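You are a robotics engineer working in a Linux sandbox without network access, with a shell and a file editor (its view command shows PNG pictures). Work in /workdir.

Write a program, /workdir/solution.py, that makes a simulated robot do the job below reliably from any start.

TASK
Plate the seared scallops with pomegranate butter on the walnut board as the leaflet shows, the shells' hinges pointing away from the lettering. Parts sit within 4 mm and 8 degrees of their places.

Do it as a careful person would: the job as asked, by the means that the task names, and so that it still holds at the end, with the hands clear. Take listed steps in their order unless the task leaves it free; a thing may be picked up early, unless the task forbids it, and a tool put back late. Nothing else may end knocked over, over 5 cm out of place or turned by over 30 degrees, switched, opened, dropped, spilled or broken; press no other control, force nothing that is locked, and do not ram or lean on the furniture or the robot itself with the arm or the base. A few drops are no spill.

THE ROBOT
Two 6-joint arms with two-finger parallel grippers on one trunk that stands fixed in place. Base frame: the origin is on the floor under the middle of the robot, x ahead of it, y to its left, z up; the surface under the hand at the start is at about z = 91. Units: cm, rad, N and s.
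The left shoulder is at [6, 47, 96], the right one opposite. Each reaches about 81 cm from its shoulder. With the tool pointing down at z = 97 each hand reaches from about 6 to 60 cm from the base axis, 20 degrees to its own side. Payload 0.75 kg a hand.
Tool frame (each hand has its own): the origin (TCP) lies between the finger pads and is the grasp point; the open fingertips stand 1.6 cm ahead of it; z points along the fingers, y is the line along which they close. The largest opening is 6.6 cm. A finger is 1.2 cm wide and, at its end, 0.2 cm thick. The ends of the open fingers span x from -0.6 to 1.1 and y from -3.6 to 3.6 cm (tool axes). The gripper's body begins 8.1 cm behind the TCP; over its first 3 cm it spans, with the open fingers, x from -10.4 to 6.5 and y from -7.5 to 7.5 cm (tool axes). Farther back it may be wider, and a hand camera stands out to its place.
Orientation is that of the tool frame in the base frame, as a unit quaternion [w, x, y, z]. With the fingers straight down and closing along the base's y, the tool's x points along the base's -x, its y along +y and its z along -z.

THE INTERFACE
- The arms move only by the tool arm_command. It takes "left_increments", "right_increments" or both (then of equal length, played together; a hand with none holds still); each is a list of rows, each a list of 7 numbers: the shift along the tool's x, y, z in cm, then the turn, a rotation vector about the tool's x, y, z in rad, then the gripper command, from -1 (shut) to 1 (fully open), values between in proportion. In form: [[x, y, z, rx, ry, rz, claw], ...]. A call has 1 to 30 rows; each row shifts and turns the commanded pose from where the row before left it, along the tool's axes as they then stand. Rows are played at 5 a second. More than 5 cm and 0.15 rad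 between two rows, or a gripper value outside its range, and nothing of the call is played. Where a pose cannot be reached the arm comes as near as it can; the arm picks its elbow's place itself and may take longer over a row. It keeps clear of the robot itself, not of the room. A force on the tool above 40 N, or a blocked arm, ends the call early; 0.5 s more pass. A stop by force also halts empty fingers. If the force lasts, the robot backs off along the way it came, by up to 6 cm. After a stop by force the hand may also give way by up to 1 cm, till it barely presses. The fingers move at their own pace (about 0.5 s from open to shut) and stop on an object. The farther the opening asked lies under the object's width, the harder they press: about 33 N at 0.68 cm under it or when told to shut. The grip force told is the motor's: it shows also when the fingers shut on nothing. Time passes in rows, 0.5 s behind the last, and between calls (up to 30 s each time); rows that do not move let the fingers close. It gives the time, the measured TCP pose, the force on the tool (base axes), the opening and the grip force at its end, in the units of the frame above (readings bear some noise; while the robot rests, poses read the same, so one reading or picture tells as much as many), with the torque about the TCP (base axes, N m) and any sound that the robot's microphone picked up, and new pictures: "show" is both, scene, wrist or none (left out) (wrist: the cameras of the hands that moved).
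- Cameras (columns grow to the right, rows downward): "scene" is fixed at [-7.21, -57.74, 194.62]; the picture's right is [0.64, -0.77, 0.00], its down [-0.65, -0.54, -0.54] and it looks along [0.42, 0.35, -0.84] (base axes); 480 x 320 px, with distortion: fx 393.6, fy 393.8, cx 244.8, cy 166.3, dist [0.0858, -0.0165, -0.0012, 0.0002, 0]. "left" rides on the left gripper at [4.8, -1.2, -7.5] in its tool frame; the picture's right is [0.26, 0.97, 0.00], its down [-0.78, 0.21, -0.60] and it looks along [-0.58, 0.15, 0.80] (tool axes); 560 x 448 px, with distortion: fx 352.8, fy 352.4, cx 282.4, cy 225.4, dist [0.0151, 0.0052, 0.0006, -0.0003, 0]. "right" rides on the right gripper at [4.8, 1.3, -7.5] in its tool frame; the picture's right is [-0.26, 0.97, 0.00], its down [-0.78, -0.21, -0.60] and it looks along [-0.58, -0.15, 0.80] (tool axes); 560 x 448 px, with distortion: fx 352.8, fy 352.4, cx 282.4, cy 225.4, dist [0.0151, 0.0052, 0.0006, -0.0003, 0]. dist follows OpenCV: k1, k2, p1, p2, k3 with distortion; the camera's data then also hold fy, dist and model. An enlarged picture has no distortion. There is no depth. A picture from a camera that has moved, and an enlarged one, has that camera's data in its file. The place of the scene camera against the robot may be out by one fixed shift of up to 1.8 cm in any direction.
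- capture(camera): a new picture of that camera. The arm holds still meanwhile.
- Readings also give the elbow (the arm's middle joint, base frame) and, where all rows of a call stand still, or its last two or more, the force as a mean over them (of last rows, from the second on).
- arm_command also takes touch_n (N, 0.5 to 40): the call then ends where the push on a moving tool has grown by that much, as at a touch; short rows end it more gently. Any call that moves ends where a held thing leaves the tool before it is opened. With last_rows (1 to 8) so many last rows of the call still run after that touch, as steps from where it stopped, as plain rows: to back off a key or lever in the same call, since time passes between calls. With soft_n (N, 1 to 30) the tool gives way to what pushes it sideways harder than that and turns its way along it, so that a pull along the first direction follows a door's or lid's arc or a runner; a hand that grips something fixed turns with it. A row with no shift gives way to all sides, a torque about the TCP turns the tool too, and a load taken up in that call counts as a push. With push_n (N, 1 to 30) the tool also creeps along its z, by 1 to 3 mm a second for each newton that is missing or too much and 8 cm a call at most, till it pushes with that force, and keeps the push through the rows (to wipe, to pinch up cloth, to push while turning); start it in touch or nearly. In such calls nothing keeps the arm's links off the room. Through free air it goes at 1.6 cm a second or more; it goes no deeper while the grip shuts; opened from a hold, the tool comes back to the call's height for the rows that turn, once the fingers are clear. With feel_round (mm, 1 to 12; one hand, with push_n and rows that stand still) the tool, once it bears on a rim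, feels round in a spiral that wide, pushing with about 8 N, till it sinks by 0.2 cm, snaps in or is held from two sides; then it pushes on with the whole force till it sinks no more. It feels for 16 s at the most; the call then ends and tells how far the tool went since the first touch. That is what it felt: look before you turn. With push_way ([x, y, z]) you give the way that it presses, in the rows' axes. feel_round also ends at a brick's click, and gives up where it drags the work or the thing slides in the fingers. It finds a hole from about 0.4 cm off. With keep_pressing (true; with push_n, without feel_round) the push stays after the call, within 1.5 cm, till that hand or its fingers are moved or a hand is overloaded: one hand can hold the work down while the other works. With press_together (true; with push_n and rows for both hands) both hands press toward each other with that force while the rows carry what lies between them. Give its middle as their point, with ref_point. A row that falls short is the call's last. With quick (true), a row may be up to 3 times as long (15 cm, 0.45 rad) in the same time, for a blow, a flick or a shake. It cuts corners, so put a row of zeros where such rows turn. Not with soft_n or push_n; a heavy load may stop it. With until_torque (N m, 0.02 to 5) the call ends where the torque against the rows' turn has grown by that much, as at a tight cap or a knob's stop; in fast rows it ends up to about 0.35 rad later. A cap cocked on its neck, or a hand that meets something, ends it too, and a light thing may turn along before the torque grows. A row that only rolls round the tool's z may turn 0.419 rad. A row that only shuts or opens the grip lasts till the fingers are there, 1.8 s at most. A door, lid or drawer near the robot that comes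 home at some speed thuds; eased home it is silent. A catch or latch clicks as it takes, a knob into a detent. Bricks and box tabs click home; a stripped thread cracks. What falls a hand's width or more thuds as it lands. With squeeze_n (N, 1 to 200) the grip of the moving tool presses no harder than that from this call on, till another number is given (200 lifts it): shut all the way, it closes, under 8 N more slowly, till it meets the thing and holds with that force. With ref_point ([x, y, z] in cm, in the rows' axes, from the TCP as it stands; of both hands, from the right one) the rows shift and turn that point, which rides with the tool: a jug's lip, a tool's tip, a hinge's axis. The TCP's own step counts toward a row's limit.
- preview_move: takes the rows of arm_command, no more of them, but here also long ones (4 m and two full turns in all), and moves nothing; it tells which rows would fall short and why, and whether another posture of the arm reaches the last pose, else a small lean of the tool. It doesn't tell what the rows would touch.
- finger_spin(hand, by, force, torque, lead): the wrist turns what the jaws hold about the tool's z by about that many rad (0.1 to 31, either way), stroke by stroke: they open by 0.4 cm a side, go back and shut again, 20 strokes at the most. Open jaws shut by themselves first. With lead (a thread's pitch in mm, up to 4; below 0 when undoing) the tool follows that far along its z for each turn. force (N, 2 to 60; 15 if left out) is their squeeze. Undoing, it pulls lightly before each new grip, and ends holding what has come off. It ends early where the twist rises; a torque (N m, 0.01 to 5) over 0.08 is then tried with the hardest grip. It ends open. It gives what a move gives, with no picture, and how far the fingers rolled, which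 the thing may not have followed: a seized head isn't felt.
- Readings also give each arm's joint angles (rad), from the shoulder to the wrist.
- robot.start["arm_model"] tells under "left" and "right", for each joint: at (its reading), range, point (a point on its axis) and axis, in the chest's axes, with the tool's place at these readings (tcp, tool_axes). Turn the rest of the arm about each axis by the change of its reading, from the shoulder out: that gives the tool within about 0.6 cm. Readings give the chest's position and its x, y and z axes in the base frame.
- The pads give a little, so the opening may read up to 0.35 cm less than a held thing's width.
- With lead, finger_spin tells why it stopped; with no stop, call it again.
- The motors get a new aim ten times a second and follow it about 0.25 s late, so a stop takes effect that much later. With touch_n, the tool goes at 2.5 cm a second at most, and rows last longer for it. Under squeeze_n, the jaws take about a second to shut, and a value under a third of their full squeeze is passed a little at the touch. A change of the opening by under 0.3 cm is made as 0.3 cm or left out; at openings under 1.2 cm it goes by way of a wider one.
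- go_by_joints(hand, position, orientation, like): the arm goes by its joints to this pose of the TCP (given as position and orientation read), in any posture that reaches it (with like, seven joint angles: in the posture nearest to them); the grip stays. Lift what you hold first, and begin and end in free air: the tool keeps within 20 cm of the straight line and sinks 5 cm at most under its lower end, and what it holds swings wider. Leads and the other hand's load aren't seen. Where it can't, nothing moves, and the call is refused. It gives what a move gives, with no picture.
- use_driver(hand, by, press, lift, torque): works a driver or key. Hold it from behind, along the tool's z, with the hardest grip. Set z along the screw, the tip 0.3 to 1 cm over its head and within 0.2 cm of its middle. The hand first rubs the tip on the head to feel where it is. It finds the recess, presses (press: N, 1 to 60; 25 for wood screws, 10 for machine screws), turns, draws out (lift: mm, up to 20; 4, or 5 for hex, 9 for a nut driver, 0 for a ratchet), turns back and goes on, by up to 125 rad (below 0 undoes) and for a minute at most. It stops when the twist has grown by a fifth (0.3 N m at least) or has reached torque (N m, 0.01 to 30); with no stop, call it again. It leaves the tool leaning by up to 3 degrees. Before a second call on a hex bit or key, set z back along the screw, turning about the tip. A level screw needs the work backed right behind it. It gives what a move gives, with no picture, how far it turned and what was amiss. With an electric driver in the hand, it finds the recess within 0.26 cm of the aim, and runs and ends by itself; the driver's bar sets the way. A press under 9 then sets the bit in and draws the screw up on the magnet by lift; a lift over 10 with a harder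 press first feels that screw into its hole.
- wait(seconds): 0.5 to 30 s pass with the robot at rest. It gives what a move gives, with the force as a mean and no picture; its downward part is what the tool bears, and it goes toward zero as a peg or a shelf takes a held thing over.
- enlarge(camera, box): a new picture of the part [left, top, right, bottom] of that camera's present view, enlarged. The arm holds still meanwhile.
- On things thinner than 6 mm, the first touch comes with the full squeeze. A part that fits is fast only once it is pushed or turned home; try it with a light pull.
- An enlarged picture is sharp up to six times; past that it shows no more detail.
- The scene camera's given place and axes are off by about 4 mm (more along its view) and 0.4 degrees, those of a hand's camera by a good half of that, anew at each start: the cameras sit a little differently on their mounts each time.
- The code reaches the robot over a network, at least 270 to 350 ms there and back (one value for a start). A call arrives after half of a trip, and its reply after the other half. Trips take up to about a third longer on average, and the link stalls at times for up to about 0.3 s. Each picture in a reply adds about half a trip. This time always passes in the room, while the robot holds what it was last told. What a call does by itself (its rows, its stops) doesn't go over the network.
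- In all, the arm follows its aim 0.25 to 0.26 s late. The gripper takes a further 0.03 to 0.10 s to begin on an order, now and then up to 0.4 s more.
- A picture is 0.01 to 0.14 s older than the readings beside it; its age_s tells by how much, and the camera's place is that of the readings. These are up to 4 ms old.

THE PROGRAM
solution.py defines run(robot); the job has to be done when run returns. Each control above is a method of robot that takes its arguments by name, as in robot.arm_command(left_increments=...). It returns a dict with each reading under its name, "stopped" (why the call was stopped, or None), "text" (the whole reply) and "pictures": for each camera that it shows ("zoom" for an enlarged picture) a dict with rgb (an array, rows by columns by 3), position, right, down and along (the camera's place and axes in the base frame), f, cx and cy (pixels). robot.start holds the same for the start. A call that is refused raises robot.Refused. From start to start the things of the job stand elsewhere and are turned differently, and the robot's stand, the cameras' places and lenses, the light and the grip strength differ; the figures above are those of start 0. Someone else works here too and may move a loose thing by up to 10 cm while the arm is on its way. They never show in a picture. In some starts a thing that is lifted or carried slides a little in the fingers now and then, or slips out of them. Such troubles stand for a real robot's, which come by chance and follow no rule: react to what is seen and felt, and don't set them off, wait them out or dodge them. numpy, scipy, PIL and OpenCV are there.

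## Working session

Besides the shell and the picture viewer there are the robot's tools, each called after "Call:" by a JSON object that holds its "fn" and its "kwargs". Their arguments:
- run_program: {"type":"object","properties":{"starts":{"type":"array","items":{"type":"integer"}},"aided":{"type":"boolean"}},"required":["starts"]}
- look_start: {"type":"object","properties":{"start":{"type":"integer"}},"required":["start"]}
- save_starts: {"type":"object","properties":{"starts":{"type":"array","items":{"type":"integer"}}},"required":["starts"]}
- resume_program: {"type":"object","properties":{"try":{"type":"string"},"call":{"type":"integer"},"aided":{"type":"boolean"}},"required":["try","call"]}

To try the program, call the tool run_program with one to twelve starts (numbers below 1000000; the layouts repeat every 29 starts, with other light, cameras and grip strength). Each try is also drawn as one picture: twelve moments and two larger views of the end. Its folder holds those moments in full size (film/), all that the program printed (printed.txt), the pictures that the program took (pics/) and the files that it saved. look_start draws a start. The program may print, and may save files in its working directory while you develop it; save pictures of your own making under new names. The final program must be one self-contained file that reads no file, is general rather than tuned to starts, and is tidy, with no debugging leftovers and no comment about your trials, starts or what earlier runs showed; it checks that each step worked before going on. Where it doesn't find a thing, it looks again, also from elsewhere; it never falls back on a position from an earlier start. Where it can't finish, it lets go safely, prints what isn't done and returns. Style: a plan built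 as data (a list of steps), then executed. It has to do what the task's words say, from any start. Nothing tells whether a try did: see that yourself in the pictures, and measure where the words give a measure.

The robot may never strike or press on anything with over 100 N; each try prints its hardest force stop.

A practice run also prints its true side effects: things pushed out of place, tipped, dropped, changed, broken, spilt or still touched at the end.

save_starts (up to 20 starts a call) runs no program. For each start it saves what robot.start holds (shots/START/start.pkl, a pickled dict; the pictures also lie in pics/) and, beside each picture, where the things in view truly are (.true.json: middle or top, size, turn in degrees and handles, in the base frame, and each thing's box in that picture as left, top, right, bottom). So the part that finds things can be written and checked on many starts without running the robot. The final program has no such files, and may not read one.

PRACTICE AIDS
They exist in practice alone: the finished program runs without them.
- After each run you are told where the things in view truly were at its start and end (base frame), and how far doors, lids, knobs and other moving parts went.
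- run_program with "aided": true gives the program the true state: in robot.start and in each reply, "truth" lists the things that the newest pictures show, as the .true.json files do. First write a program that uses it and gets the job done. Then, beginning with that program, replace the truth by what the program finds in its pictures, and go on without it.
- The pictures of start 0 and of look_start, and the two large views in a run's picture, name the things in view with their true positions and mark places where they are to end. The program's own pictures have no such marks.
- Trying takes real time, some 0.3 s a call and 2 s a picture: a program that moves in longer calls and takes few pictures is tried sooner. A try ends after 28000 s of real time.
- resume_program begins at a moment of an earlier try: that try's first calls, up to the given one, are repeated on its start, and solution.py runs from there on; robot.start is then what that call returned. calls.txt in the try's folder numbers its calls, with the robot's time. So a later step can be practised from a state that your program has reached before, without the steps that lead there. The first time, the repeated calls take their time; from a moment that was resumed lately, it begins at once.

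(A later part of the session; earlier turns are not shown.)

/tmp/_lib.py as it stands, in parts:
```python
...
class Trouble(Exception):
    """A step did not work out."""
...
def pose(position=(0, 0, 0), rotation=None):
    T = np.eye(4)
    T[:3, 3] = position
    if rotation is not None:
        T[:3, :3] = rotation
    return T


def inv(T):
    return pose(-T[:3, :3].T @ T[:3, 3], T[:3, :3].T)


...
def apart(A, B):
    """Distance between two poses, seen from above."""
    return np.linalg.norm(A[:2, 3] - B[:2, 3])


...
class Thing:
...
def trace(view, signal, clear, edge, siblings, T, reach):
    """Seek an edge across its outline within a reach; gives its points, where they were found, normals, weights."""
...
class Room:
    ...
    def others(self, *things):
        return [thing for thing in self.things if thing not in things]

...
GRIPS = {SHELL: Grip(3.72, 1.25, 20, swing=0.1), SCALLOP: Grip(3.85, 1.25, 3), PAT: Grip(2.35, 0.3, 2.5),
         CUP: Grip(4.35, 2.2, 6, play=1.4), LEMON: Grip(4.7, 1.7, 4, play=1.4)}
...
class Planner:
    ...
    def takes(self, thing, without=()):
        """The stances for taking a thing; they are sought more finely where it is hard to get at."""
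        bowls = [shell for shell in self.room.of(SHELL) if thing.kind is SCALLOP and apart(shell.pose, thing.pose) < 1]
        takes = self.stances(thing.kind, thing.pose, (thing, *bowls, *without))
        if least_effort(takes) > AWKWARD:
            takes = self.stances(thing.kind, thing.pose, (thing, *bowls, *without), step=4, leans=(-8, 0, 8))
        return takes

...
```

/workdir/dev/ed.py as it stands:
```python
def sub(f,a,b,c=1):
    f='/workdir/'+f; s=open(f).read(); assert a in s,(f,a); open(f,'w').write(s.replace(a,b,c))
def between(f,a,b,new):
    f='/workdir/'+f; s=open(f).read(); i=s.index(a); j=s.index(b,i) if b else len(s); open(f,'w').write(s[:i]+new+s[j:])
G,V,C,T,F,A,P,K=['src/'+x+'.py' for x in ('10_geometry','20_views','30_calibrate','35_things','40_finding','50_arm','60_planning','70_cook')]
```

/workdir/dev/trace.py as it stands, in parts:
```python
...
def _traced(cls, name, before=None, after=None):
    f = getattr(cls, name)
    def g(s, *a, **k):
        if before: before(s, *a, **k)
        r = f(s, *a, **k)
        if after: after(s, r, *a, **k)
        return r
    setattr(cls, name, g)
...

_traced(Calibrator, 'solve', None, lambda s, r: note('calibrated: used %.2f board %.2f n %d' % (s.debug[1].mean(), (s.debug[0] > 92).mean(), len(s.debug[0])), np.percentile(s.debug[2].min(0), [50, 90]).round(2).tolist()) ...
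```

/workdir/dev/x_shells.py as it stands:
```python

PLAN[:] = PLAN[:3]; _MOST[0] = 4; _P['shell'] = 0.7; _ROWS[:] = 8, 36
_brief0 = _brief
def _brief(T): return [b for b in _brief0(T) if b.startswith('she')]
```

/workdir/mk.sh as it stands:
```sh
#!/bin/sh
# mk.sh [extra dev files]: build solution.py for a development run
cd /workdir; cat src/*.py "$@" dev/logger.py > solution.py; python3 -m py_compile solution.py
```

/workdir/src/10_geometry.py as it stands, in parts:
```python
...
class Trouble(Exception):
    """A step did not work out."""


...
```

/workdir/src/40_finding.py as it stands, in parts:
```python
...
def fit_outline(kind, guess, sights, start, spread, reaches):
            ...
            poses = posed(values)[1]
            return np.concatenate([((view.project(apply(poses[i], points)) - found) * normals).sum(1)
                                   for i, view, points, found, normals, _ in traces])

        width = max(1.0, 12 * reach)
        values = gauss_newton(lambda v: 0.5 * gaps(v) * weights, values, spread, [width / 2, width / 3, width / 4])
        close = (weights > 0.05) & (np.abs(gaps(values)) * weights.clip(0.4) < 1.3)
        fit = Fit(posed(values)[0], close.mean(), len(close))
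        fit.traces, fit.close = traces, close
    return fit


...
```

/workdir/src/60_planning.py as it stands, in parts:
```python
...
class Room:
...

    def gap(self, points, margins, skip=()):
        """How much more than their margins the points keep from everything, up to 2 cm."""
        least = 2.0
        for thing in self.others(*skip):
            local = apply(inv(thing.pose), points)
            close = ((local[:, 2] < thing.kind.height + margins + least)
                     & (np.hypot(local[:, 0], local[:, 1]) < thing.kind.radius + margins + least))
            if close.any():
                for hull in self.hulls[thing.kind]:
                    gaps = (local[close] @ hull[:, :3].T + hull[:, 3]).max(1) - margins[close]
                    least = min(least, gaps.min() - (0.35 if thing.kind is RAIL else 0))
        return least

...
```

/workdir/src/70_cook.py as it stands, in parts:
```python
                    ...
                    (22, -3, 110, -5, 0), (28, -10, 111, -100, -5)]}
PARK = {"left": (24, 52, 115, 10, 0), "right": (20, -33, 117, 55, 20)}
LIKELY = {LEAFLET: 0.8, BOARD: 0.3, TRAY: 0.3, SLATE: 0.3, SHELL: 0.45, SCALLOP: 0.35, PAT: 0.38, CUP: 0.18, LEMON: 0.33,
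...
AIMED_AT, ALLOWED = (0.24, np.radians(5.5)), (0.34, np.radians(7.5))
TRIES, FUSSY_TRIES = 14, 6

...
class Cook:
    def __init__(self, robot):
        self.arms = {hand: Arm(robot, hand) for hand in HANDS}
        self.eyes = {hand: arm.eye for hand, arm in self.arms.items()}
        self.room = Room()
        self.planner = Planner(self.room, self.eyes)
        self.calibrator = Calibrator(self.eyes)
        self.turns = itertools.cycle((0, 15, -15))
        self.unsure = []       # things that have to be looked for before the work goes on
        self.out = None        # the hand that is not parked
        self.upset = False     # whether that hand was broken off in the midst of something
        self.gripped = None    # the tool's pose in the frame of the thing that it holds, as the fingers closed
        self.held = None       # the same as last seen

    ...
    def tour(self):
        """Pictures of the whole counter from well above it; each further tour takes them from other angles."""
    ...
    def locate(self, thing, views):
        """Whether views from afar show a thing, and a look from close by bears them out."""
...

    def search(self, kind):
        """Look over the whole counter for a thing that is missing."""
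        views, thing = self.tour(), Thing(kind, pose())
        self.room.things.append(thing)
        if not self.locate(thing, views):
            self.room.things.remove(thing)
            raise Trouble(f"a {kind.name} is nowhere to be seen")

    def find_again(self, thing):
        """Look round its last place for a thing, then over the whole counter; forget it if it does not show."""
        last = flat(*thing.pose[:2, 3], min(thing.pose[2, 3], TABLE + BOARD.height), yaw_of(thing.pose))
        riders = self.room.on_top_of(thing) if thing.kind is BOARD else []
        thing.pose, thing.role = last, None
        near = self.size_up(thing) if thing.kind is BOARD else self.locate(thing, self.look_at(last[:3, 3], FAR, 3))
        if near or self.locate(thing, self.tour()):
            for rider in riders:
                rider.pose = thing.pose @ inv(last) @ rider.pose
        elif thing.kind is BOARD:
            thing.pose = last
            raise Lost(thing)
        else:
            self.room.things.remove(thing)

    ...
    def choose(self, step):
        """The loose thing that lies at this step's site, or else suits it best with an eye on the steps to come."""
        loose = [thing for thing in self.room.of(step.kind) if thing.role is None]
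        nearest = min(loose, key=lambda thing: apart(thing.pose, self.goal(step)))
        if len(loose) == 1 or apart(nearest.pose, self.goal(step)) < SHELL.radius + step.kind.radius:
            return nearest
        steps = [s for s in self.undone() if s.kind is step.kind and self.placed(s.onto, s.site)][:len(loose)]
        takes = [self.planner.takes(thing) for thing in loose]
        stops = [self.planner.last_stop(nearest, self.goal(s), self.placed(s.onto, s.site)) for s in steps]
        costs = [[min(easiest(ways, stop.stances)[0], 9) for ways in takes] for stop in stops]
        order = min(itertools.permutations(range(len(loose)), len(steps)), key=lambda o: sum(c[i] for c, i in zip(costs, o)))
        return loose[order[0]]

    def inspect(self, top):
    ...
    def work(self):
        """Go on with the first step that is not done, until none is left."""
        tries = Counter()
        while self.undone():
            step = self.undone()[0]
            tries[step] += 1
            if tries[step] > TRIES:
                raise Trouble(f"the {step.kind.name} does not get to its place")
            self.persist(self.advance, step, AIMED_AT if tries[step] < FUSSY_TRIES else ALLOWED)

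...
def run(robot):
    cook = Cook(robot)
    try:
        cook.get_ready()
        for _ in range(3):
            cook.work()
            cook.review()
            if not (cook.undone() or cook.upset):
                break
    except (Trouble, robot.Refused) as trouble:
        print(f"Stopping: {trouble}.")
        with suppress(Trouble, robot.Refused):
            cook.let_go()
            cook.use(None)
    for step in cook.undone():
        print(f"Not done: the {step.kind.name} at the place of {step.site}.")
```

```bash
cd /workdir; cat src/20_views.py src/30_calibrate.py
```

```text
# ---------------------------------------------------------------- pictures

# Corners of a finger in tool axes, with y counted outward from its pad.
BLADE = np.array([[0.84, 0, 1.6], [0.84, 0.28, 1.6], [-0.12, 0, 1.6], [-0.12, 0.28, 1.6],
                  [1.83, 2.09, -3.0], [-2.27, 0.59, -4.5], [2.05, 0.55, -4.0], [2.05, 2.5, -4.0],
                  [-2.27, 2.5, -4.5]])
KNUCKLE = np.array([[x, y, z] for y in (0.4, 2.6)
                    for x, z in ((2.0, -3.8), (2.7, -4.5), (2.85, -5.1), (2.4, -6.4), (-3.2, -7.0), (-2.3, -4.6))])


def both_fingers(corners, width):
    return [(corners + [0, width / 2, 0]) * [1, side, 1] for side in (-1, 1)]


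def camera_pose(picture):
    u, _, vt = np.linalg.svd(np.array([picture["right"], picture["down"], picture["along"]], float).T)
    return pose(picture["position"], u @ vt)


def tool_pose(reply, hand):
    w, x, y, z = reply[hand + "_orientation"]
    return pose(reply[hand + "_position"], Rotation.from_quat([x, y, z, w]).as_matrix())


def sample(image, uv):
    uv = np.asarray(uv, np.float32)
    return cv2.remap(image, uv[..., 0], uv[..., 1], cv2.INTER_LINEAR, borderMode=cv2.BORDER_REPLICATE)


class Eye:
    """The camera of a hand: where the readings put it on the tool, and where it truly sits."""

    def __init__(self, hand, reply):
        self.hand = hand
        self.mount = inv(tool_pose(reply, hand)) @ camera_pose(reply["pictures"][hand])
        self.seat = self.mount
        self.calibration = Calibration(hand)
        self.counter = np.array([150.0, 120.0, 90.0])


class View:
    """A picture of a hand's camera, freed of distortion."""

    def __init__(self, eye, reply):
        picture = reply["pictures"][eye.hand]
        self.eye, self.hand, self.width = eye, eye.hand, reply[eye.hand + "_width"]
        self.K = np.array([[picture["f"], 0, picture["cx"]],
                           [0, picture.get("fy", picture["f"]), picture["cy"]], [0, 0, 1.0]])
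        self.size = picture["rgb"].shape[1::-1]
        maps = cv2.initUndistortRectifyMap(self.K, np.array(picture.get("dist", np.zeros(5)), float), None,
                                           self.K, self.size, cv2.CV_32FC1)
        self.rgb = cv2.remap(picture["rgb"], *maps, cv2.INTER_CUBIC, borderMode=cv2.BORDER_REPLICATE)
        self.framed = (maps[0] > 2) & (maps[0] < self.size[0] - 3) & (maps[1] > 2) & (maps[1] < self.size[1] - 3)
        self.camera_read, self.tool_read = camera_pose(picture), tool_pose(reply, eye.hand)
        self.settle()

    def settle(self):
        """Work out from where the picture was taken, and which of its pixels the fingers leave free."""
        self.q = joints_for(self.hand, self.camera_read @ inv(self.eye.mount))
        self.tool = self.eye.calibration.tool(self.q)
        self.camera = self.tool @ self.eye.seat
        fingers = both_fingers(BLADE, self.width) + both_fingers(KNUCKLE, self.width)
        self.free = self.framed & ~self.covered([apply(self.tool, part) for part in fingers], 4)

    def pixels(self, seen):
        """Pixels of points given in the camera's axes."""
        return (seen / np.maximum(seen[..., 2:], 0.3)) @ self.K[:2].T

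    def project(self, points):
        return self.pixels(apply(inv(self.camera), points))

    def rays(self, uv):
        """Directions of pixels in the camera's axes."""
        uv = np.asarray(uv, float)
        return np.concatenate([uv, np.ones_like(uv[..., :1])], -1) @ np.linalg.inv(self.K).T

    def hit(self, uv, z):
        return on_level(self.camera, self.rays(uv), z)

    def covered(self, pieces, margin=0):
        """Pixels that convex pieces cover."""
        mask = np.zeros(self.size[::-1], np.uint8)
        for piece in pieces:
            seen = apply(inv(self.camera), piece)
            front, back = seen[seen[:, 2] > 1], seen[seen[:, 2] <= 1]
            if not len(front):
                continue
            cuts = front[:, None] + (back - front[:, None]) * (front[:, None, 2:] - 1) / (front[:, None, 2:] - back[:, 2:])
            hull = cv2.convexHull(self.pixels(np.r_[front, cuts.reshape(-1, 3)]).round().astype(np.int32))
            cv2.fillConvexPoly(mask, hull, 1)
            if margin:
                cv2.polylines(mask, [hull], True, 1, 2 * margin)
        return mask > 0

    def tints(self):
        """Redness, blueness and brightness of each pixel against the counter, as logarithms."""
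        r, g, b = np.moveaxis(np.log((cv2.GaussianBlur(self.rgb.astype(np.float32), (0, 0), 0.8) + 4)
                                     / (self.eye.counter + 4).astype(np.float32)), -1, 0)
        return r - g, b - g, (r + g + b) / 3

    def from_above(self, image, corner, step, shape):
        """An image of this view laid on a level grid whose rows run along x."""
        E = inv(self.camera)
        H = self.K @ np.stack([E[:3, 1] * step, E[:3, 0] * step, apply(E, corner)], 1)
        return cv2.warpPerspective(image, H, shape[::-1], flags=cv2.INTER_LINEAR | cv2.WARP_INVERSE_MAP)

    def shows(self, uv, mask=None):
        u, v = np.moveaxis(np.round(uv).astype(int), -1, 0)
        inside = (u >= 0) & (v >= 0) & (u < self.size[0]) & (v < self.size[1])
        return inside & (self.free if mask is None else mask)[np.where(inside, v, 0), np.where(inside, u, 0)]


def on_level(camera, rays, z):
    d = rays @ camera[:3, :3].T
    return camera[:3, 3] + d * (z - camera[2, 3]) / np.minimum(d[..., 2:], -1e-3)


def level_grid(x, y, z, step):
    """Points of a level rectangle as a picture whose rows run along x."""
    return np.stack(np.broadcast_arrays(np.arange(*x, step)[:, None], np.arange(*y, step)[None, :], z), -1)


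def gauss_newton(residuals, values, spread, widths):
    """Robust least squares with a prior of the given spread; outliers lose weight beyond each width in turn."""
    values, spread = np.array(values, float), np.asarray(spread, float)
    for width in widths:
        r = residuals(values)
        J = np.stack([(residuals(values + 1e-4 * step) - r) * 1e4 for step in np.diag(spread)], 1)
        weight = 1 / (1 + (r / width) ** 2)
        H = J.T @ (J * weight[:, None]) + np.eye(len(values))
        values = values - spread * np.linalg.solve(H, J.T @ (weight * r) + values / spread)
    return values


# ---------------------------------------------------------------- calibration

def seat_camera(eye, views):
    """Find how the camera sits against the open fingers, which stand out dark in the mean of many pictures."""
    mounts = np.array([inv(view.tool_read) @ view.camera_read for view in views])
    eye.mount = pose(mounts[:, :3, 3].mean(0), Rotation.from_matrix(mounts[:, :3, :3]).mean().as_matrix())
    mean = np.mean([np.minimum(view.rgb.max(2), 170) for view in views], 0).astype(np.float32)
    view, shift = views[0], np.zeros(3)
    fingers = both_fingers(BLADE, np.median([view.width for view in views]))
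    edges = [(f[a] + (f[b] - f[a]) * np.linspace(*span)[:, None], f.mean(0)) for f in fingers
             for a, b, span in ((1, 4, (0.03, 0.5, 14)), (0, 2, (0.25, 0.75, 6)), (2, 5, (0.05, 0.65, 14)))]

    def project(points, shift):
        return view.pixels(apply(inv(shifted(eye.mount, shift)), points))

    for reach in (30, 20, 10, 5, 3):
        points, found, normals = [], [], []
        for line, middle in edges:
            uv = project(line, shift)
            normal = (uv[-1] - uv[0])[::-1] * [1, -1] / np.linalg.norm(uv[-1] - uv[0])
            normal *= np.sign(normal @ (uv[0] - project(middle, shift)))
            steps = np.arange(-reach, reach + 0.1, 0.25)
            rise = gaussian_filter1d(sample(mean, uv[:, None] + steps[:, None] * normal), 4, order=1)
            good = (rise.max(1) > 1.5) & view.shows(uv, view.framed)
            points += list(line[good])
            found += list((uv + steps[rise.argmax(1), None] * normal)[good])
            normals += [normal] * int(good.sum())
        if len(points) < 30:
            raise Trouble(f"the {eye.hand} fingers do not show in the pictures")
        shift = gauss_newton(lambda s: ((project(points, s) - found) * normals).sum(1), shift,
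                             [0.3] * 3, [reach, reach / 2, reach / 4])
    eye.seat = shifted(eye.mount, shift)


def counter_features(view, step=0.06, tile=480, rim=40):
    """Spots of the counter's pattern, looked for tile by tile in the picture as it would be from straight above."""
    x, y, z = view.camera[:3, 3]
    half = int(1.7 * (z - TABLE) / step)
    corner, shape = np.array([x - half * step, y - half * step, TABLE]), (2 * half, 2 * half)
    grey = view.from_above(cv2.cvtColor(view.rgb, cv2.COLOR_RGB2GRAY), corner, step, shape)
    mask = cv2.circle(np.zeros(shape, np.uint8), (half, half), half, 1, -1)
    mask = cv2.erode(mask & view.from_above(view.free.astype(np.uint8), corner, step, shape), np.ones((9, 9)))
    left, top, width, height = cv2.boundingRect(mask)
    sift, found = cv2.SIFT_create(contrastThreshold=0.015), []
    for row, column in itertools.product(range(top, top + height, tile), range(left, left + width, tile)):
        core = np.zeros_like(mask)
        core[row:row + tile, column:column + tile] = 1
        first = max(row - rim, 0), max(column - rim, 0)
        part = np.s_[first[0]:row + tile + rim, first[1]:column + tile + rim]
        if (mask & core).any():
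            spots, codes = sift.detectAndCompute(grey[part], (mask & core)[part])
            found += [(spot.response, np.add(first, spot.pt[::-1]), codes[i]) for i, spot in enumerate(spots)]
    found = sorted(found, key=lambda spot: -spot[0])[:2500]
    places = corner + step * level(np.reshape([cell for _, cell, _ in found], (-1, 2)), 0)
    return view.rays(view.project(places)), np.array([code for _, _, code in found])


def shared_spots(a, b, slack):
    """Rays of two views that point at the same spots of one level surface."""
    (rays_a, codes_a), (rays_b, codes_b) = a.features, b.features
    if min(len(rays_a), len(rays_b)) < 15:
        return None
    at_a, at_b = (on_level(v.camera, rays, TABLE)[:, :2] for v, rays in ((a, rays_a), (b, rays_b)))
    near = cdist(at_a, at_b) < slack
    if near.any(1).sum() < 15:
        return None
    pairs = np.array([(m[0].queryIdx, m[0].trainIdx)
                      for m in cv2.BFMatcher().knnMatch(codes_a, codes_b, 2, mask=near.astype(np.uint8))
                      if len(m) == 2 and m[0].distance < 0.7 * m[1].distance])
    if len(pairs) < 14:
        return None
    H, agree = cv2.findHomography(at_a[pairs[:, 0]], at_b[pairs[:, 1]], cv2.RANSAC, 0.08)
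    if H is None or agree.sum() < 14:
        return None
    pairs = pairs[agree.ravel() > 0]
    pairs = pairs[np.linspace(0, len(pairs) - 1, min(len(pairs), 40)).astype(int)]
    return rays_a[pairs[:, 0]], rays_b[pairs[:, 1]]


class Calibrator:
    """Fits the errors of both arms so that all their pictures agree on the patterns of the counter and the board."""

    LEVELS = TABLE + np.array([0.0, 2.0])

    def __init__(self, eyes):
        self.eyes, self.views, self.pairs, self.rays = eyes, [], [], []

    def add(self, view):
        view.features = counter_features(view)
        for i, other in enumerate(self.views):
            shared = shared_spots(other, view, 4.0)
            if shared:
                self.pairs.append((i, len(self.views)))
                self.rays.append(np.stack(shared, 1))
        self.views.append(view)

    def solve(self):
        if sum(map(len, self.rays)) < 200:
            raise Trouble("the counter shows too little pattern to calibrate the arms")
        pair = np.repeat(np.arange(len(self.pairs)), [len(rays) for rays in self.rays])
        index, rays = np.array(self.pairs)[pair], np.concatenate(self.rays)

        def gaps(values, z):
            arms = {hand: Calibration(hand, v) for hand, v in zip(HANDS, values.reshape(2, -1))}
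            cameras = np.array([arms[v.hand].tool(v.q) @ v.eye.seat for v in self.views])[index]
            d = np.einsum("nkij,nkj->nki", cameras[..., :3, :3], rays)
            height = cameras[..., 2:3, 3] - np.reshape(z, (-1, 1, 1))
            at = cameras[..., :2, 3] - d[..., :2] * height / d[..., 2:]
            return (at[:, 0] - at[:, 1]) / (0.006 * height.mean(1))

        values, z, used = np.zeros(2 * len(Calibration.SPREAD)), TABLE, np.ones(len(pair), bool)
        for width in (30, 15, 8, 4, 2, 2, 1, 1, 1, 0.5, 0.5, 0.4, 0.3, 0.3):
            values = gauss_newton(lambda v: gaps(v, z)[used].ravel(), values, np.tile(Calibration.SPREAD, 2), [width])
            if width < 8:
                misfit = np.array([median(np.linalg.norm(gaps(values, level), axis=1), pair, range(len(self.pairs)))
                                   for level in self.LEVELS])
                z, used = self.LEVELS[misfit.argmin(0)][pair], (misfit.min(0) < 3 * width)[pair]
            if used.mean() < 0.4:
                raise Trouble("the arms could not be calibrated")
        for hand, v in zip(HANDS, values.reshape(2, -1)):
            self.eyes[hand].calibration = Calibration(hand, v)
        for view in self.views:
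            view.settle()
        self.debug = z, used, misfit
        on_counter = (used & (z == TABLE))[:, None]
        for eye in self.eyes.values():
            colours = [sample(cv2.blur(view.rgb, (15, 15)), view.pixels(rays[(index == i) & on_counter])[None])[0]
                       for i, view in enumerate(self.views) if view.eye is eye and ((index == i) & on_counter).any()]
            if colours:
                eye.counter = np.median(np.concatenate(colours), 0)
```

```bash
cd /workdir; python3 - <<'E'
import sys; sys.path.insert(0,'dev')
from ed import *
sub(G,'''    """A step did not work out."""
''','''    """A move did not work out."""


class Stuck(Exception):
    """It is no use trying again."""
''')
between(K,'''    def search(self, kind):''','''    def find_again(self, thing):''','''    def search(self, kind):
        """Look over the whole counter for a thing that is missing."""
        for _ in TOUR_TURNS:
            views, thing = self.tour(), Thing(kind, pose())
            self.room.things.append(thing)
            if self.locate(thing, views):
                return
            self.room.things.remove(thing)
        raise Stuck(f"a {kind.name} is nowhere to be seen")

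''')
sub(K,"self.turns = itertools.cycle((0, 15, -15))","self.turns = itertools.cycle(TOUR_TURNS)")
sub(K,'''PARK = {''','''TOUR_TURNS = (0, 15, -15)
PARK = {''')
sub(K,'''                rider.pose = thing.pose @ inv(last) @ rider.pose
''','''                rider.pose = thing.pose @ inv(last) @ rider.pose
            if apart(thing.pose, last) > 1:
                self.unsure[:0] = [other for other in self.room.jostled_by(thing) if other not in self.unsure]
''')
sub(K,'''        """Look round its last place for a thing, then over the whole counter; forget it if it does not show."""''',
'''        """Look round its last place for a thing, then over the whole counter; forget it if it does not show.

        If it has moved, its new neighbours are in doubt too.
        """''')
sub(P,'''    def gap(self, points''','''    def jostled_by(self, thing):
        """The loose things that one which has moved may have pushed."""
        return [other for other in self.others(thing) if thing.kind in GRIPS and other.kind in GRIPS and other.role is None
                and apart(other.pose, thing.pose) < other.kind.radius + thing.kind.radius]

    def gap(self, points''')
sub(K,'''        order = min(itertools.permutations(range(len(loose)), len(steps)), key=lambda o: sum(c[i] for c, i in zip(costs, o)))
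''','''        order = min(itertools.permutations(range(len(loose)), len(steps)),
                    key=lambda order: (not takes[order[0]], sum(cost[i] for cost, i in zip(costs, order))))
''')
sub(K,"TRIES, FUSSY_TRIES = 14, 6","TRIES, FUSSY_TRIES = 24, 6")
sub(K,'''raise Trouble(f"the {step.kind.name} does not get to its place")''','''raise Stuck(f"the {step.kind.name} does not get to its place")''')
sub(K,'''    except (Trouble, robot.Refused) as trouble:''','''    except (Stuck, Trouble, robot.Refused) as trouble:''')
sub(F,'''        fit.traces, fit.close = traces, close
''','')
sub(C,'''        self.debug = z, used, misfit
''','')
s=open('dev/trace.py').read(); i=s.index("_traced(Calibrator"); open('dev/trace.py','w').write(s[:i])
E
sed -n '/def find_again/,/# ----/p' src/70_cook.py; cat dev/logger.py
```

```text
    def find_again(self, thing):
        """Look round its last place for a thing, then over the whole counter; forget it if it does not show.

        If it has moved, its new neighbours are in doubt too.
        """
        last = flat(*thing.pose[:2, 3], min(thing.pose[2, 3], TABLE + BOARD.height), yaw_of(thing.pose))
        riders = self.room.on_top_of(thing) if thing.kind is BOARD else []
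        thing.pose, thing.role = last, None
        near = self.size_up(thing) if thing.kind is BOARD else self.locate(thing, self.look_at(last[:3, 3], FAR, 3))
        if near or self.locate(thing, self.tour()):
            for rider in riders:
                rider.pose = thing.pose @ inv(last) @ rider.pose
            if apart(thing.pose, last) > 1:
                self.unsure[:0] = [other for other in self.room.jostled_by(thing) if other not in self.unsure]
        elif thing.kind is BOARD:
            thing.pose = last
            raise Lost(thing)
        else:
            self.room.things.remove(thing)

    # ------------------------------------------------------------ moving


# ---- development harness (not part of the final program)
import pickle as _pickle, traceback as _tb, time as _time
class _Logged:
    def __init__(s, robot):
        s._r = robot; s.start = robot.start; s.Refused = robot.Refused; s.log = []; s.n = 0
        s._add('start', None, robot.start)
    def _add(s, name, k, r):
        r = dict(r); r.pop('text', None) if name != 'arm_command' or not r.get('stopped') else None
        pics = {}
        for c, p in r.get('pictures', {}).items():
            p = dict(p); p['png'] = cv2.imencode('.png', p.pop('rgb'), [cv2.IMWRITE_PNG_COMPRESSION, 1])[1].tobytes(); pics[c] = p
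        r['pictures'] = pics
        s.log.append((name, k, r))
    def __getattr__(s, name):
        def f(**k):
            r = getattr(s._r, name)(**k); s.n += 1
            if r.get('stopped') or 'sound' in r.get('text', '') or 'heard' in r.get('text', ''):
                print('   [call %d]' % s.n, r.get('stopped'), [l for l in r['text'].split('\n') if 'sound' in l or 'heard' in l])
            s._add(name, k, r); return r
        return f
_run = run
def run(robot):
    global DEV
    DEV = lg = _Logged(robot); t = _time.time()
    try: _run(lg)
    except Exception: _tb.print_exc(file=__import__('sys').stdout); raise
    finally:
        _pickle.dump(lg.log, open('log.pkl', 'wb')); print('real s', round(_time.time() - t), 'calls', lg.n)
```

```bash
cd /workdir; ./mk.sh dev/trace.py dev/x_slip.py dev/x_shells.py; df -h /workdir | tail -1; du -sh runs
```

```text
/dev/vda        252G  7.6G   74G  10% /
6.1G	runs
```

Call:
{"fn": "run_program", "kwargs": {"starts": [5,15,18,3,8,13,27,22], "aided": true}}

```text
start 5: the program ran to its end; ended at 747 s after 285 calls; force stops 0; side effects: none; picture: runs/029_start5/film.png
truly, at the start (base frame, cm): walnut serving board middle [49.1, 7.2, 92.0], turned -88.0 degrees; shell dish middle [50.2, 33.2, 92.2], turned -62.0 degrees; seared king scallop middle [33.4, 21.2, 92.7], turned -83.0 degrees; pomegranate butter pat middle [44.4, -20.7, 91.6], turned 174.0 degrees; shell dish middle [33.2, 31.6, 92.2], turned 87.0 degrees; seared king scallop middle [34.3, 14.1, 92.7], turned -13.0 degrees; pomegranate butter pat middle [45.8, -15.4, 91.6], turned -29.0 degrees; shell dish middle [38.3, 46.9, 92.2], turned -124.0 degrees; seared king scallop middle [35.3, 6.9, 92.7], turned 57.0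 degrees; pomegranate butter pat middle [30.6, -17.3, 91.6], turned 66.0 degrees; pomegranate jelly cup middle [51.7, -22.9, 92.8], turned -30.0 degrees; lemon half middle [32.2, -23.5, 92.5], turned 171.0 degrees; butter slate middle [35.5, -9.3, 91.3], turned -90.0 degrees; steel resting tray middle [34.3, 14.1, 91.4], turned -83.0 degrees; leaflet middle [40.1, -50.0, 104.3], turned -90.0 degrees; measuring jug middle [67.5, -26.0, 98.2], turned 20.0 degrees
truly, at the end (base frame, cm): walnut serving board middle [49.1, 7.2, 92.0], turned -88.0 degrees; shell dish middle [50.1, 4.0, 93.6], turned -87.0 degrees; seared king scallop middle [33.4, 21.2, 92.7], turned -83.0 degrees; pomegranate butter pat middle [44.4, -20.7, 91.6], turned 174.0 degrees; shell dish middle [49.4, 21.4, 93.6], turned -86.0 degrees; seared king scallop middle [34.3, 14.1, 92.7], turned -13.0 degrees; pomegranate butter pat middle [45.8, -15.4, 91.6], turned -29.0 degrees; shell dish middle [49.7, 12.8, 93.6], turned -88.0 degrees; seared king scallop middle [35.3, 6.9, 92.7], turned 57.0 degrees; pomegranate butter pat middle [30.6, -17.3, 91.6], turned 66.0 degrees; pomegranate jelly cup middle [51.7, -22.9, 92.8], turned -30.0 degrees; lemon half middle [32.2, -23.5, 92.5], turned 171.0 degrees; leaflet middle [40.1, -50.0, 104.3], turned -90.0 degrees; butter slate middle [35.5, -9.3, 91.3], turned -90.0 degrees
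truly, parts that move: pepper mill head turns from 0 (shut) to 360 (open) degrees: -0 at the start, -0 to -0 on the way, -0 at the end; salt mill head turns from 0 (shut) to 360 (open) degrees: 0 at the start, 0 to 0 on the way, 0 at the end; steel roll-top box lid turns from 0 (shut) to 78 (open) degrees: -0 at the start, -0 to -0 on the way, -0 at the end
                                                                                                                                                                                                                                                                                                                                                                                                                                                                                                                                                                                                                                                                                                                                                                                                                                                                                                                                                                                                                                                                                                                                                                                                                                                                                                                                                                                                                                                                                                                                                                                                                                                                                                                                                                                                                                                            
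SUMMARY carries 7 last seen: she 1.6/2 she 0.5/0 she 1.2/1
[62] SLIP shell at [32. 31. 98.]
[62] slipped.
  [77] sized True shell [35.6 30.1 91. ] t0; true ([35.2, 29.8, 92.2], 0)
[89] SLIP shell at [45. 25. 99.]
[89] slipped.
  [103] sized True shell [42.9 21.9 93. ] t0; true ([42.8, 21.8, 94.2], 0)
[146] SLIP shell at [ 43.  43. 101.]
[146] slipped.
  [160] sized True shell [39.5 47.2 91. ] t0; true ([39.9, 46.7, 92.2], 0)
[175] SLIP shell at [ 47.  40. 102.]
[175] slipped.
  [190] sized True shell [44.8 45.6 91. ] t0; true ([45.1, 45.0, 92.2], 0)
  [217] drag [-2.6  0.   0. ]
  [237] sized True shell [47.2 33.5 91. ] t0; true ([47.5, 33.2, 92.2], 0)
TRUE she 1.1 she 1.6 she 0.8
real s 464 calls 285

start 15: the program ran to its end; ended at 1502 s after 561 calls; force stops 0; side effects: none; picture: runs/029_start15/film.png
truly, at the start (base frame, cm): walnut serving board middle [47.7, 10.1, 92.0], turned -92.0 degrees; shell dish middle [52.5, 39.1, 92.2], turned 18.0 degrees; seared king scallop middle [35.4, 25.5, 92.7], turned -92.0 degrees; pomegranate butter pat middle [41.8, -17.9, 91.6], turned 96.0 degrees; shell dish middle [39.9, 40.9, 92.2], turned -110.0 degrees; seared king scallop middle [35.1, 18.3, 92.7], turned -22.0 degrees; pomegranate butter pat middle [35.7, -16.3, 91.6], turned -41.0 degrees; shell dish middle [47.3, 54.2, 92.2], turned -165.0 degrees; seared king scallop middle [34.8, 11.1, 92.7], turned 48.0 degrees; pomegranate butter pat middle [33.1, -4.4, 92.3], turned 115.0 degrees; pomegranate jelly cup middle [49.5, -13.5, 92.8], turned -169.0 degrees; lemon half middle [30.3, -25.1, 92.5], turned -20.0 degrees; steel resting tray middle [35.1, 18.3, 91.4], turned -92.0 degrees; butter slate middle [33.2, -4.1, 91.3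], turned -94.0 degrees; leaflet middle [45.4, -45.0, 104.3], turned -90.0 degrees; measuring jug middle [67.5, -21.0, 98.2], turned 20.0 degrees
truly, at the end (base frame, cm): walnut serving board middle [47.8, 10.1, 92.0], turned -92.0 degrees; shell dish middle [48.9, 15.6, 93.6], turned -92.0 degrees; seared king scallop middle [35.4, 25.5, 92.7], turned -92.0 degrees; pomegranate butter pat middle [41.8, -17.9, 91.6], turned 96.0 degrees; shell dish middle [48.5, 7.0, 93.6], turned -92.0 degrees; seared king scallop middle [35.1, 18.3, 92.7], turned -22.0 degrees; pomegranate butter pat middle [35.7, -16.3, 91.6], turned -41.0 degrees; shell dish middle [49.2, 24.4, 93.6], turned -93.0 degrees; seared king scallop middle [34.8, 11.1, 92.7], turned 48.0 degrees; pomegranate butter pat middle [33.1, -4.4, 92.3], turned 115.0 degrees; pomegranate jelly cup middle [49.5, -13.5, 92.8], turned -169.0 degrees; lemon half middle [30.3, -25.1, 92.5], turned -20.0 degrees; leaflet middle [45.4, -45.0, 104.3], turned -90.0 degrees; butter slate middle [33.2, -4.1, 91.3], turned -94.0 degrees; steel resting tray middle [35.1, 18.3, 91.4], turned -92.0 degrees
truly, parts that move: salt mill head turns from 0 (shut) to 360 (open) degrees: 0 at the start, 0 to 0 on the way, 0 at the end; pepper mill head turns from 0 (shut) to 360 (open) degrees: -0 at the start, -0 to -0 on the way, -0 at the end; steel roll-top box lid turns from 0 (shut) to 78 (open) degrees: -0 at the start, -0 to -0 on the way, -0 at the end
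                                                                                                                                                                                                                                                                                                                                                                                                                                                                                                                                                                                                                                                                                                                                                                                                                                                                                                                                                                                                                                                                                                       
SUMMARY carries 8 last seen: she 0.6/-0 she 1.5/0 she 0.3/-0
[65] SLIP shell at [ 51.  41. 103.]
[65] slipped.
  [78] sized True shell [48.6 45.4 91.2] t5; true ([48.8, 44.5, 92.4], 7)
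  [90] sized True shell [52.6 38.8 91. ] t0; true ([52.5, 38.4, 92.2], 0)
[106] SLIP shell at [52. 27. 99.]
[106] slipped.
  [121] sized True shell [46.3 34.8 91. ] t0; true ([46.4, 33.9, 92.2], 0)
  [134] sized True shell [52.7 38.8 91. ] t0; true ([52.5, 38.4, 92.2], 0)
  [134] drag [-2.4  0.9  0. ]
  [155] sized True shell [48.1 45.5 91.2] t6; true ([48.3, 44.7, 92.4], 6)
[169] SLIP shell at [ 52.  29. 102.]
[169] slipped.
  [183] sized True shell [50.4 32.5 92.1] t13; true ([50.7, 31.5, 93.3], 14)
[189] tour
  [248] sized False shell [ 30.2 -47.4  93. ] t0; true ([50.7, 31.5, 93.3], 14)
  [261] sized True shell [52.7 38.9 91. ] t0; true ([52.5, 38.4, 92.2], 0)
  [261] drag [-5.7  2.1  0. ]
  [287] sized True shell [48.4 33.2 92.3] t5; true ([48.5, 32.4, 93.4], 6)
[303] SLIP shell at [ 53.  26. 100.]
[303] slipped.
  [317] sized True shell [48.7 28.3 93. ] t0; true ([48.9, 27.5, 94.2], 0)
  [348] drag [-3.6  0.   0. ]
  [369] sized True shell [50.4 38.9 91. ] t0; true ([50.1, 38.5, 92.2], 0)
[436] tour
  [494] sized True shell [44.9 34.6 91. ] t0; true ([45.1, 33.8, 92.2], 0)
  [494] drag [-0.5  2.6  0. ]
  [516] sized True shell [44.6 36.2 91. ] t0; true ([44.8, 35.3, 92.2], 0)
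TRUE she 0.7 she 0.8 she 0.5
real s 772 calls 561

start 18: the program ran to its end; ended at 1102 s after 396 calls; force stops 0; side effects: none; picture: runs/029_start18/film.png
truly, at the start (base frame, cm): walnut serving board middle [44.0, 4.5, 92.0], turned 89.0 degrees; shell dish middle [44.0, 30.3, 92.2], turned -82.0 degrees; seared king scallop middle [31.4, 20.2, 92.7], turned -91.0 degrees; pomegranate butter pat middle [26.9, -9.5, 92.3], turned -134.0 degrees; shell dish middle [32.8, 35.4, 92.2], turned 76.0 degrees; seared king scallop middle [31.3, 13.0, 92.7], turned -21.0 degrees; pomegranate butter pat middle [31.9, -22.4, 91.6], turned -166.0 degrees; shell dish middle [44.6, 46.4, 92.2], turned -120.0 degrees; seared king scallop middle [31.2, 5.8, 92.7], turned 49.0 degrees; pomegranate butter pat middle [24.3, 10.2, 91.6], turned 151.0 degrees; pomegranate jelly cup middle [47.2, -21.2, 92.8], turned 81.0 degrees; lemon half middle [39.3, -22.2, 92.5], turned -83.0 degrees; steel resting tray middle [31.3, 13.0, 91.4], turned -91.0 degrees; butter slate middle [28.6, -9.4, 91.3], turned -91.0 degrees; leaflet middle [39.9, -49.0, 104.3], turned -91.0 degrees; measuring jug middle [62.5, -26.0, 98.2], turned 20.0 degrees
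truly, at the end (base frame, cm): walnut serving board middle [44.0, 4.5, 92.0], turned 89.0 degrees; shell dish middle [42.9, -9.9, 93.6], turned 89.0 degrees; seared king scallop middle [31.4, 20.2, 92.7], turned -91.0 degrees; pomegranate butter pat middle [26.9, -9.5, 92.3], turned -134.0 degrees; shell dish middle [43.0, -1.0, 93.6], turned 88.0 degrees; seared king scallop middle [31.3, 13.0, 92.7], turned -21.0 degrees; pomegranate butter pat middle [31.9, -22.4, 91.6], turned -166.0 degrees; shell dish middle [43.2, 7.7, 93.6], turned 89.0 degrees; seared king scallop middle [31.2, 5.8, 92.7], turned 49.0 degrees; pomegranate butter pat middle [24.3, 10.2, 91.6], turned 151.0 degrees; pomegranate jelly cup middle [47.2, -21.2, 92.8], turned 81.0 degrees; lemon half middle [39.3, -22.2, 92.5], turned -83.0 degrees; leaflet middle [39.9, -49.0, 104.3], turned -91.0 degrees; butter slate middle [28.6, -9.4, 91.3], turned -91.0 degrees
truly, parts that move: salt mill head turns from 0 (shut) to 360 (open) degrees: 0 at the start, 0 to 0 on the way, 0 at the end; pepper mill head turns from 0 (shut) to 360 (open) degrees: -0 at the start, -0 to -0 on the way, -0 at the end; steel roll-top box lid turns from 0 (shut) to 78 (open) degrees: -0 at the start, -0 to -0 on the way, -0 at the end
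                                                                                                                                                                                                                                                                                                                                                                                                                                                                                                                                                                                                                                                                                                                                                                                                                                                                                                                                                                                                                                                                                                                                                                                                                                                                                                                                                                                                                                                                                     
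SUMMARY carries 8 last seen: she 0.5/-0 she 1.8/-0 she 1.3/-1
[62] SLIP shell at [ 47.  21. 104.]
[62] slipped.
  [75] sized True shell [45.6 26.1 91.4] t11; true ([46.3, 26.2, 92.5], 11)
[86] SLIP shell at [43. 42. 97.]
[86] slipped.
  [101] sized True shell [44.9 46.3 91. ] t0; true ([45.5, 46.0, 92.2], 0)
  [101] drag [-2.3  4.   0. ]
  [126] sized True shell [44.5 28.4 91. ] t0; true ([45.1, 28.2, 92.2], 0)
[140] SLIP shell at [ 48.  27. 104.]
[140] slipped.
  [154] sized True shell [45.2 27.2 91. ] t0; true ([45.8, 27.0, 92.2], 0)
  [154] drag [-1.8  3.1  0. ]
[159] the shell is not where it was.
  [173] sized True shell [40.2 28.5 91. ] t0; true ([40.9, 28.4, 92.2], 0)
[187] SLIP shell at [45. 17. 99.]
[187] slipped.
  [201] sized True shell [42.2 26.1 91.3] t10; true ([42.9, 25.9, 92.5], 11)
  [201] drag [-3.   5.3  0. ]
  [229] sized True shell [40.2 30.2 91. ] t0; true ([40.8, 29.8, 92.2], 0)
  [322] drag [-3.6  0.   0. ]
  [345] sized True shell [42.4 46.3 91. ] t0; true ([43.0, 46.0, 92.2], 0)
TRUE she 1.1 she 0.8 she 0.6
real s 685 calls 396

start 3: the program ran to its end; ended at 1129 s after 388 calls; force stops 0; side effects: none; picture: runs/029_start3/film.png
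truly, at the start (base frame, cm): walnut serving board middle [48.0, 6.9, 92.0], turned -90.0 degrees; shell dish middle [46.7, 36.2, 92.2], turned -100.0 degrees; seared king scallop middle [33.0, 20.2, 92.7], turned -86.0 degrees; pomegranate butter pat middle [36.4, -11.1, 92.3], turned -165.0 degrees; shell dish middle [32.2, 31.9, 92.2], turned 15.0 degrees; seared king scallop middle [33.6, 13.1, 92.7], turned -16.0 degrees; pomegranate butter pat middle [29.2, -10.1, 91.6], turned 161.0 degrees; shell dish middle [39.9, 48.9, 92.2], turned 56.0 degrees; seared king scallop middle [34.1, 5.9, 92.7], turned 54.0 degrees; pomegranate butter pat middle [51.8, -25.9, 91.6], turned 92.0 degrees; pomegranate jelly cup middle [48.9, -17.1, 92.8], turned 144.0 degrees; lemon half middle [41.5, -21.6, 92.5], turned -85.0 degrees; steel resting tray middle [33.6, 13.1, 91.4], turned -86.0 degrees; butter slate middle [35.5, -9.3, 91.3], turned -90.0 degrees; leaflet middle [45.4, -50.0, 104.3], turned -90.0 degrees; measuring jug middle [67.5, -26.0, 98.2], turned 20.0 degrees
truly, at the end (base frame, cm): walnut serving board middle [48.0, 6.9, 92.0], turned -90.0 degrees; shell dish middle [48.9, 12.5, 93.6], turned -91.0 degrees; seared king scallop middle [33.0, 20.2, 92.7], turned -86.0 degrees; pomegranate butter pat middle [36.4, -11.1, 92.3], turned -165.0 degrees; shell dish middle [49.1, 21.1, 93.6], turned -90.0 degrees; seared king scallop middle [33.6, 13.1, 92.7], turned -16.0 degrees; pomegranate butter pat middle [29.2, -10.1, 91.6], turned 161.0 degrees; shell dish middle [49.1, 21.2, 94.7], turned -69.0 degrees; seared king scallop middle [34.1, 5.9, 92.7], turned 54.0 degrees; pomegranate butter pat middle [51.8, -25.9, 91.6], turned 92.0 degrees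; pomegranate jelly cup middle [48.9, -17.1, 92.8], turned 144.0 degrees; lemon half middle [41.5, -21.6, 92.5], turned -85.0 degrees; leaflet middle [45.4, -50.0, 104.3], turned -90.0 degrees; butter slate middle [35.5, -9.3, 91.3], turned -90.0 degrees
truly, parts that move: pepper mill head turns from 0 (shut) to 360 (open) degrees: -0 at the start, -0 to -0 on the way, -0 at the end; salt mill head turns from 0 (shut) to 360 (open) degrees: 0 at the start, 0 to 0 on the way, 0 at the end
                                                                                                                                                                                                                                                                                                                                                                                                                                                                                                                                                                                                                                                                                                                                                                                                                                                                                                                                                                                                                                                                                                                                                                                                                                                                                                                                                                                                                                                                                                                                                                                                                                                                                                                                                                                                     
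SUMMARY carries 4 last seen: she 0.7/0
[91] SLIP shell at [ 53.  17. 103.]
[91] slipped.
  [104] sized False shell [35.8  9.4 91. ] t0; true ([49.1, 21.1, 93.6], 0)
[104] tour
  [161] sized False shell [ 29.4 -49.6  93. ] t0; true ([49.1, 21.0, 94.7], 0)
[174] SLIP shell at [ 53.  12. 100.]
[174] slipped.
  [189] sized True shell [50.7 13.6 93. ] t0; true ([50.5, 13.8, 94.2], 0)
[209] SLIP shell at [53. 12. 97.]
[209] slipped.
  [224] sized True shell [49.1 12.2 92.4] t0; true ([48.9, 12.5, 93.6], 0)
[224] tour
[276] tour
[327] tour
  [383] sized False shell [ 29.6 -49.2  93. ] t0; true ([48.9, 12.5, 93.6], 0)
[383] Stopping: a shell is nowhere to be seen.
[387] Not done: the shell at the place of shell 3.
TRUE she 0.3 she 2.5 she 2.7
real s 573 calls 388

start 8: the program ran to its end; ended at 800 s after 303 calls; force stops 0; side effects: none; picture: runs/029_start8/film.png
truly, at the start (base frame, cm): walnut serving board middle [43.3, 14.3, 92.0], turned -90.0 degrees; shell dish middle [43.7, 40.2, 92.2], turned -60.0 degrees; seared king scallop middle [28.5, 29.0, 92.7], turned -90.0 degrees; pomegranate butter pat middle [34.1, -0.3, 92.1], turned -15.0 degrees; shell dish middle [30.2, 42.9, 92.2], turned -71.0 degrees; seared king scallop middle [28.6, 21.8, 92.7], turned -20.0 degrees; pomegranate butter pat middle [37.4, -15.2, 91.6], turned -171.0 degrees; shell dish middle [42.4, 59.4, 92.2], turned -54.0 degrees; seared king scallop middle [28.6, 14.6, 92.7], turned 50.0 degrees; pomegranate butter pat middle [24.8, -1.0, 91.6], turned 134.0 degrees; pomegranate jelly cup middle [46.6, -13.5, 92.8], turned 44.0 degrees; lemon half middle [29.3, -17.4, 92.5], turned -65.0 degrees; butter slate middle [30.5, -4.3, 91.3], turned -90.0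 degrees; steel resting tray middle [28.6, 21.8, 91.4], turned -90.0 degrees; measuring jug middle [62.5, -21.0, 98.2], turned 20.0 degrees; leaflet middle [38.2, -44.3, 104.3], turned -93.0 degrees
truly, at the end (base frame, cm): walnut serving board middle [43.3, 14.3, 92.0], turned -90.0 degrees; shell dish middle [44.2, 28.6, 93.6], turned -95.0 degrees; seared king scallop middle [28.5, 29.0, 92.7], turned -90.0 degrees; pomegranate butter pat middle [34.1, -0.3, 92.1], turned -15.0 degrees; shell dish middle [44.3, 19.9, 93.6], turned -91.0 degrees; seared king scallop middle [28.6, 21.8, 92.7], turned -20.0 degrees; pomegranate butter pat middle [37.4, -15.2, 91.6], turned -171.0 degrees; shell dish middle [44.3, 11.1, 93.6], turned -90.0 degrees; seared king scallop middle [28.6, 14.6, 92.7], turned 50.0 degrees; pomegranate butter pat middle [24.8, -1.0, 91.6], turned 134.0 degrees; pomegranate jelly cup middle [46.6, -13.5, 92.8], turned 44.0 degrees; lemon half middle [29.3, -17.4, 92.5], turned -65.0 degrees; leaflet middle [38.2, -44.3, 104.3], turned -93.0 degrees; steel resting tray middle [28.6, 21.8, 91.4], turned -90.0 degrees; butter slate middle [30.5, -4.3, 91.3], turned -90.0 degrees
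truly, parts that move: salt mill head turns from 0 (shut) to 360 (open) degrees: 0 at the start, 0 to 0 on the way, 0 at the end; pepper mill head turns from 0 (shut) to 360 (open) degrees: -0 at the start, -0 to -0 on the way, -0 at the end; steel roll-top box lid turns from 0 (shut) to 78 (open) degrees: -0 at the start, -0 to -0 on the way, -0 at the end
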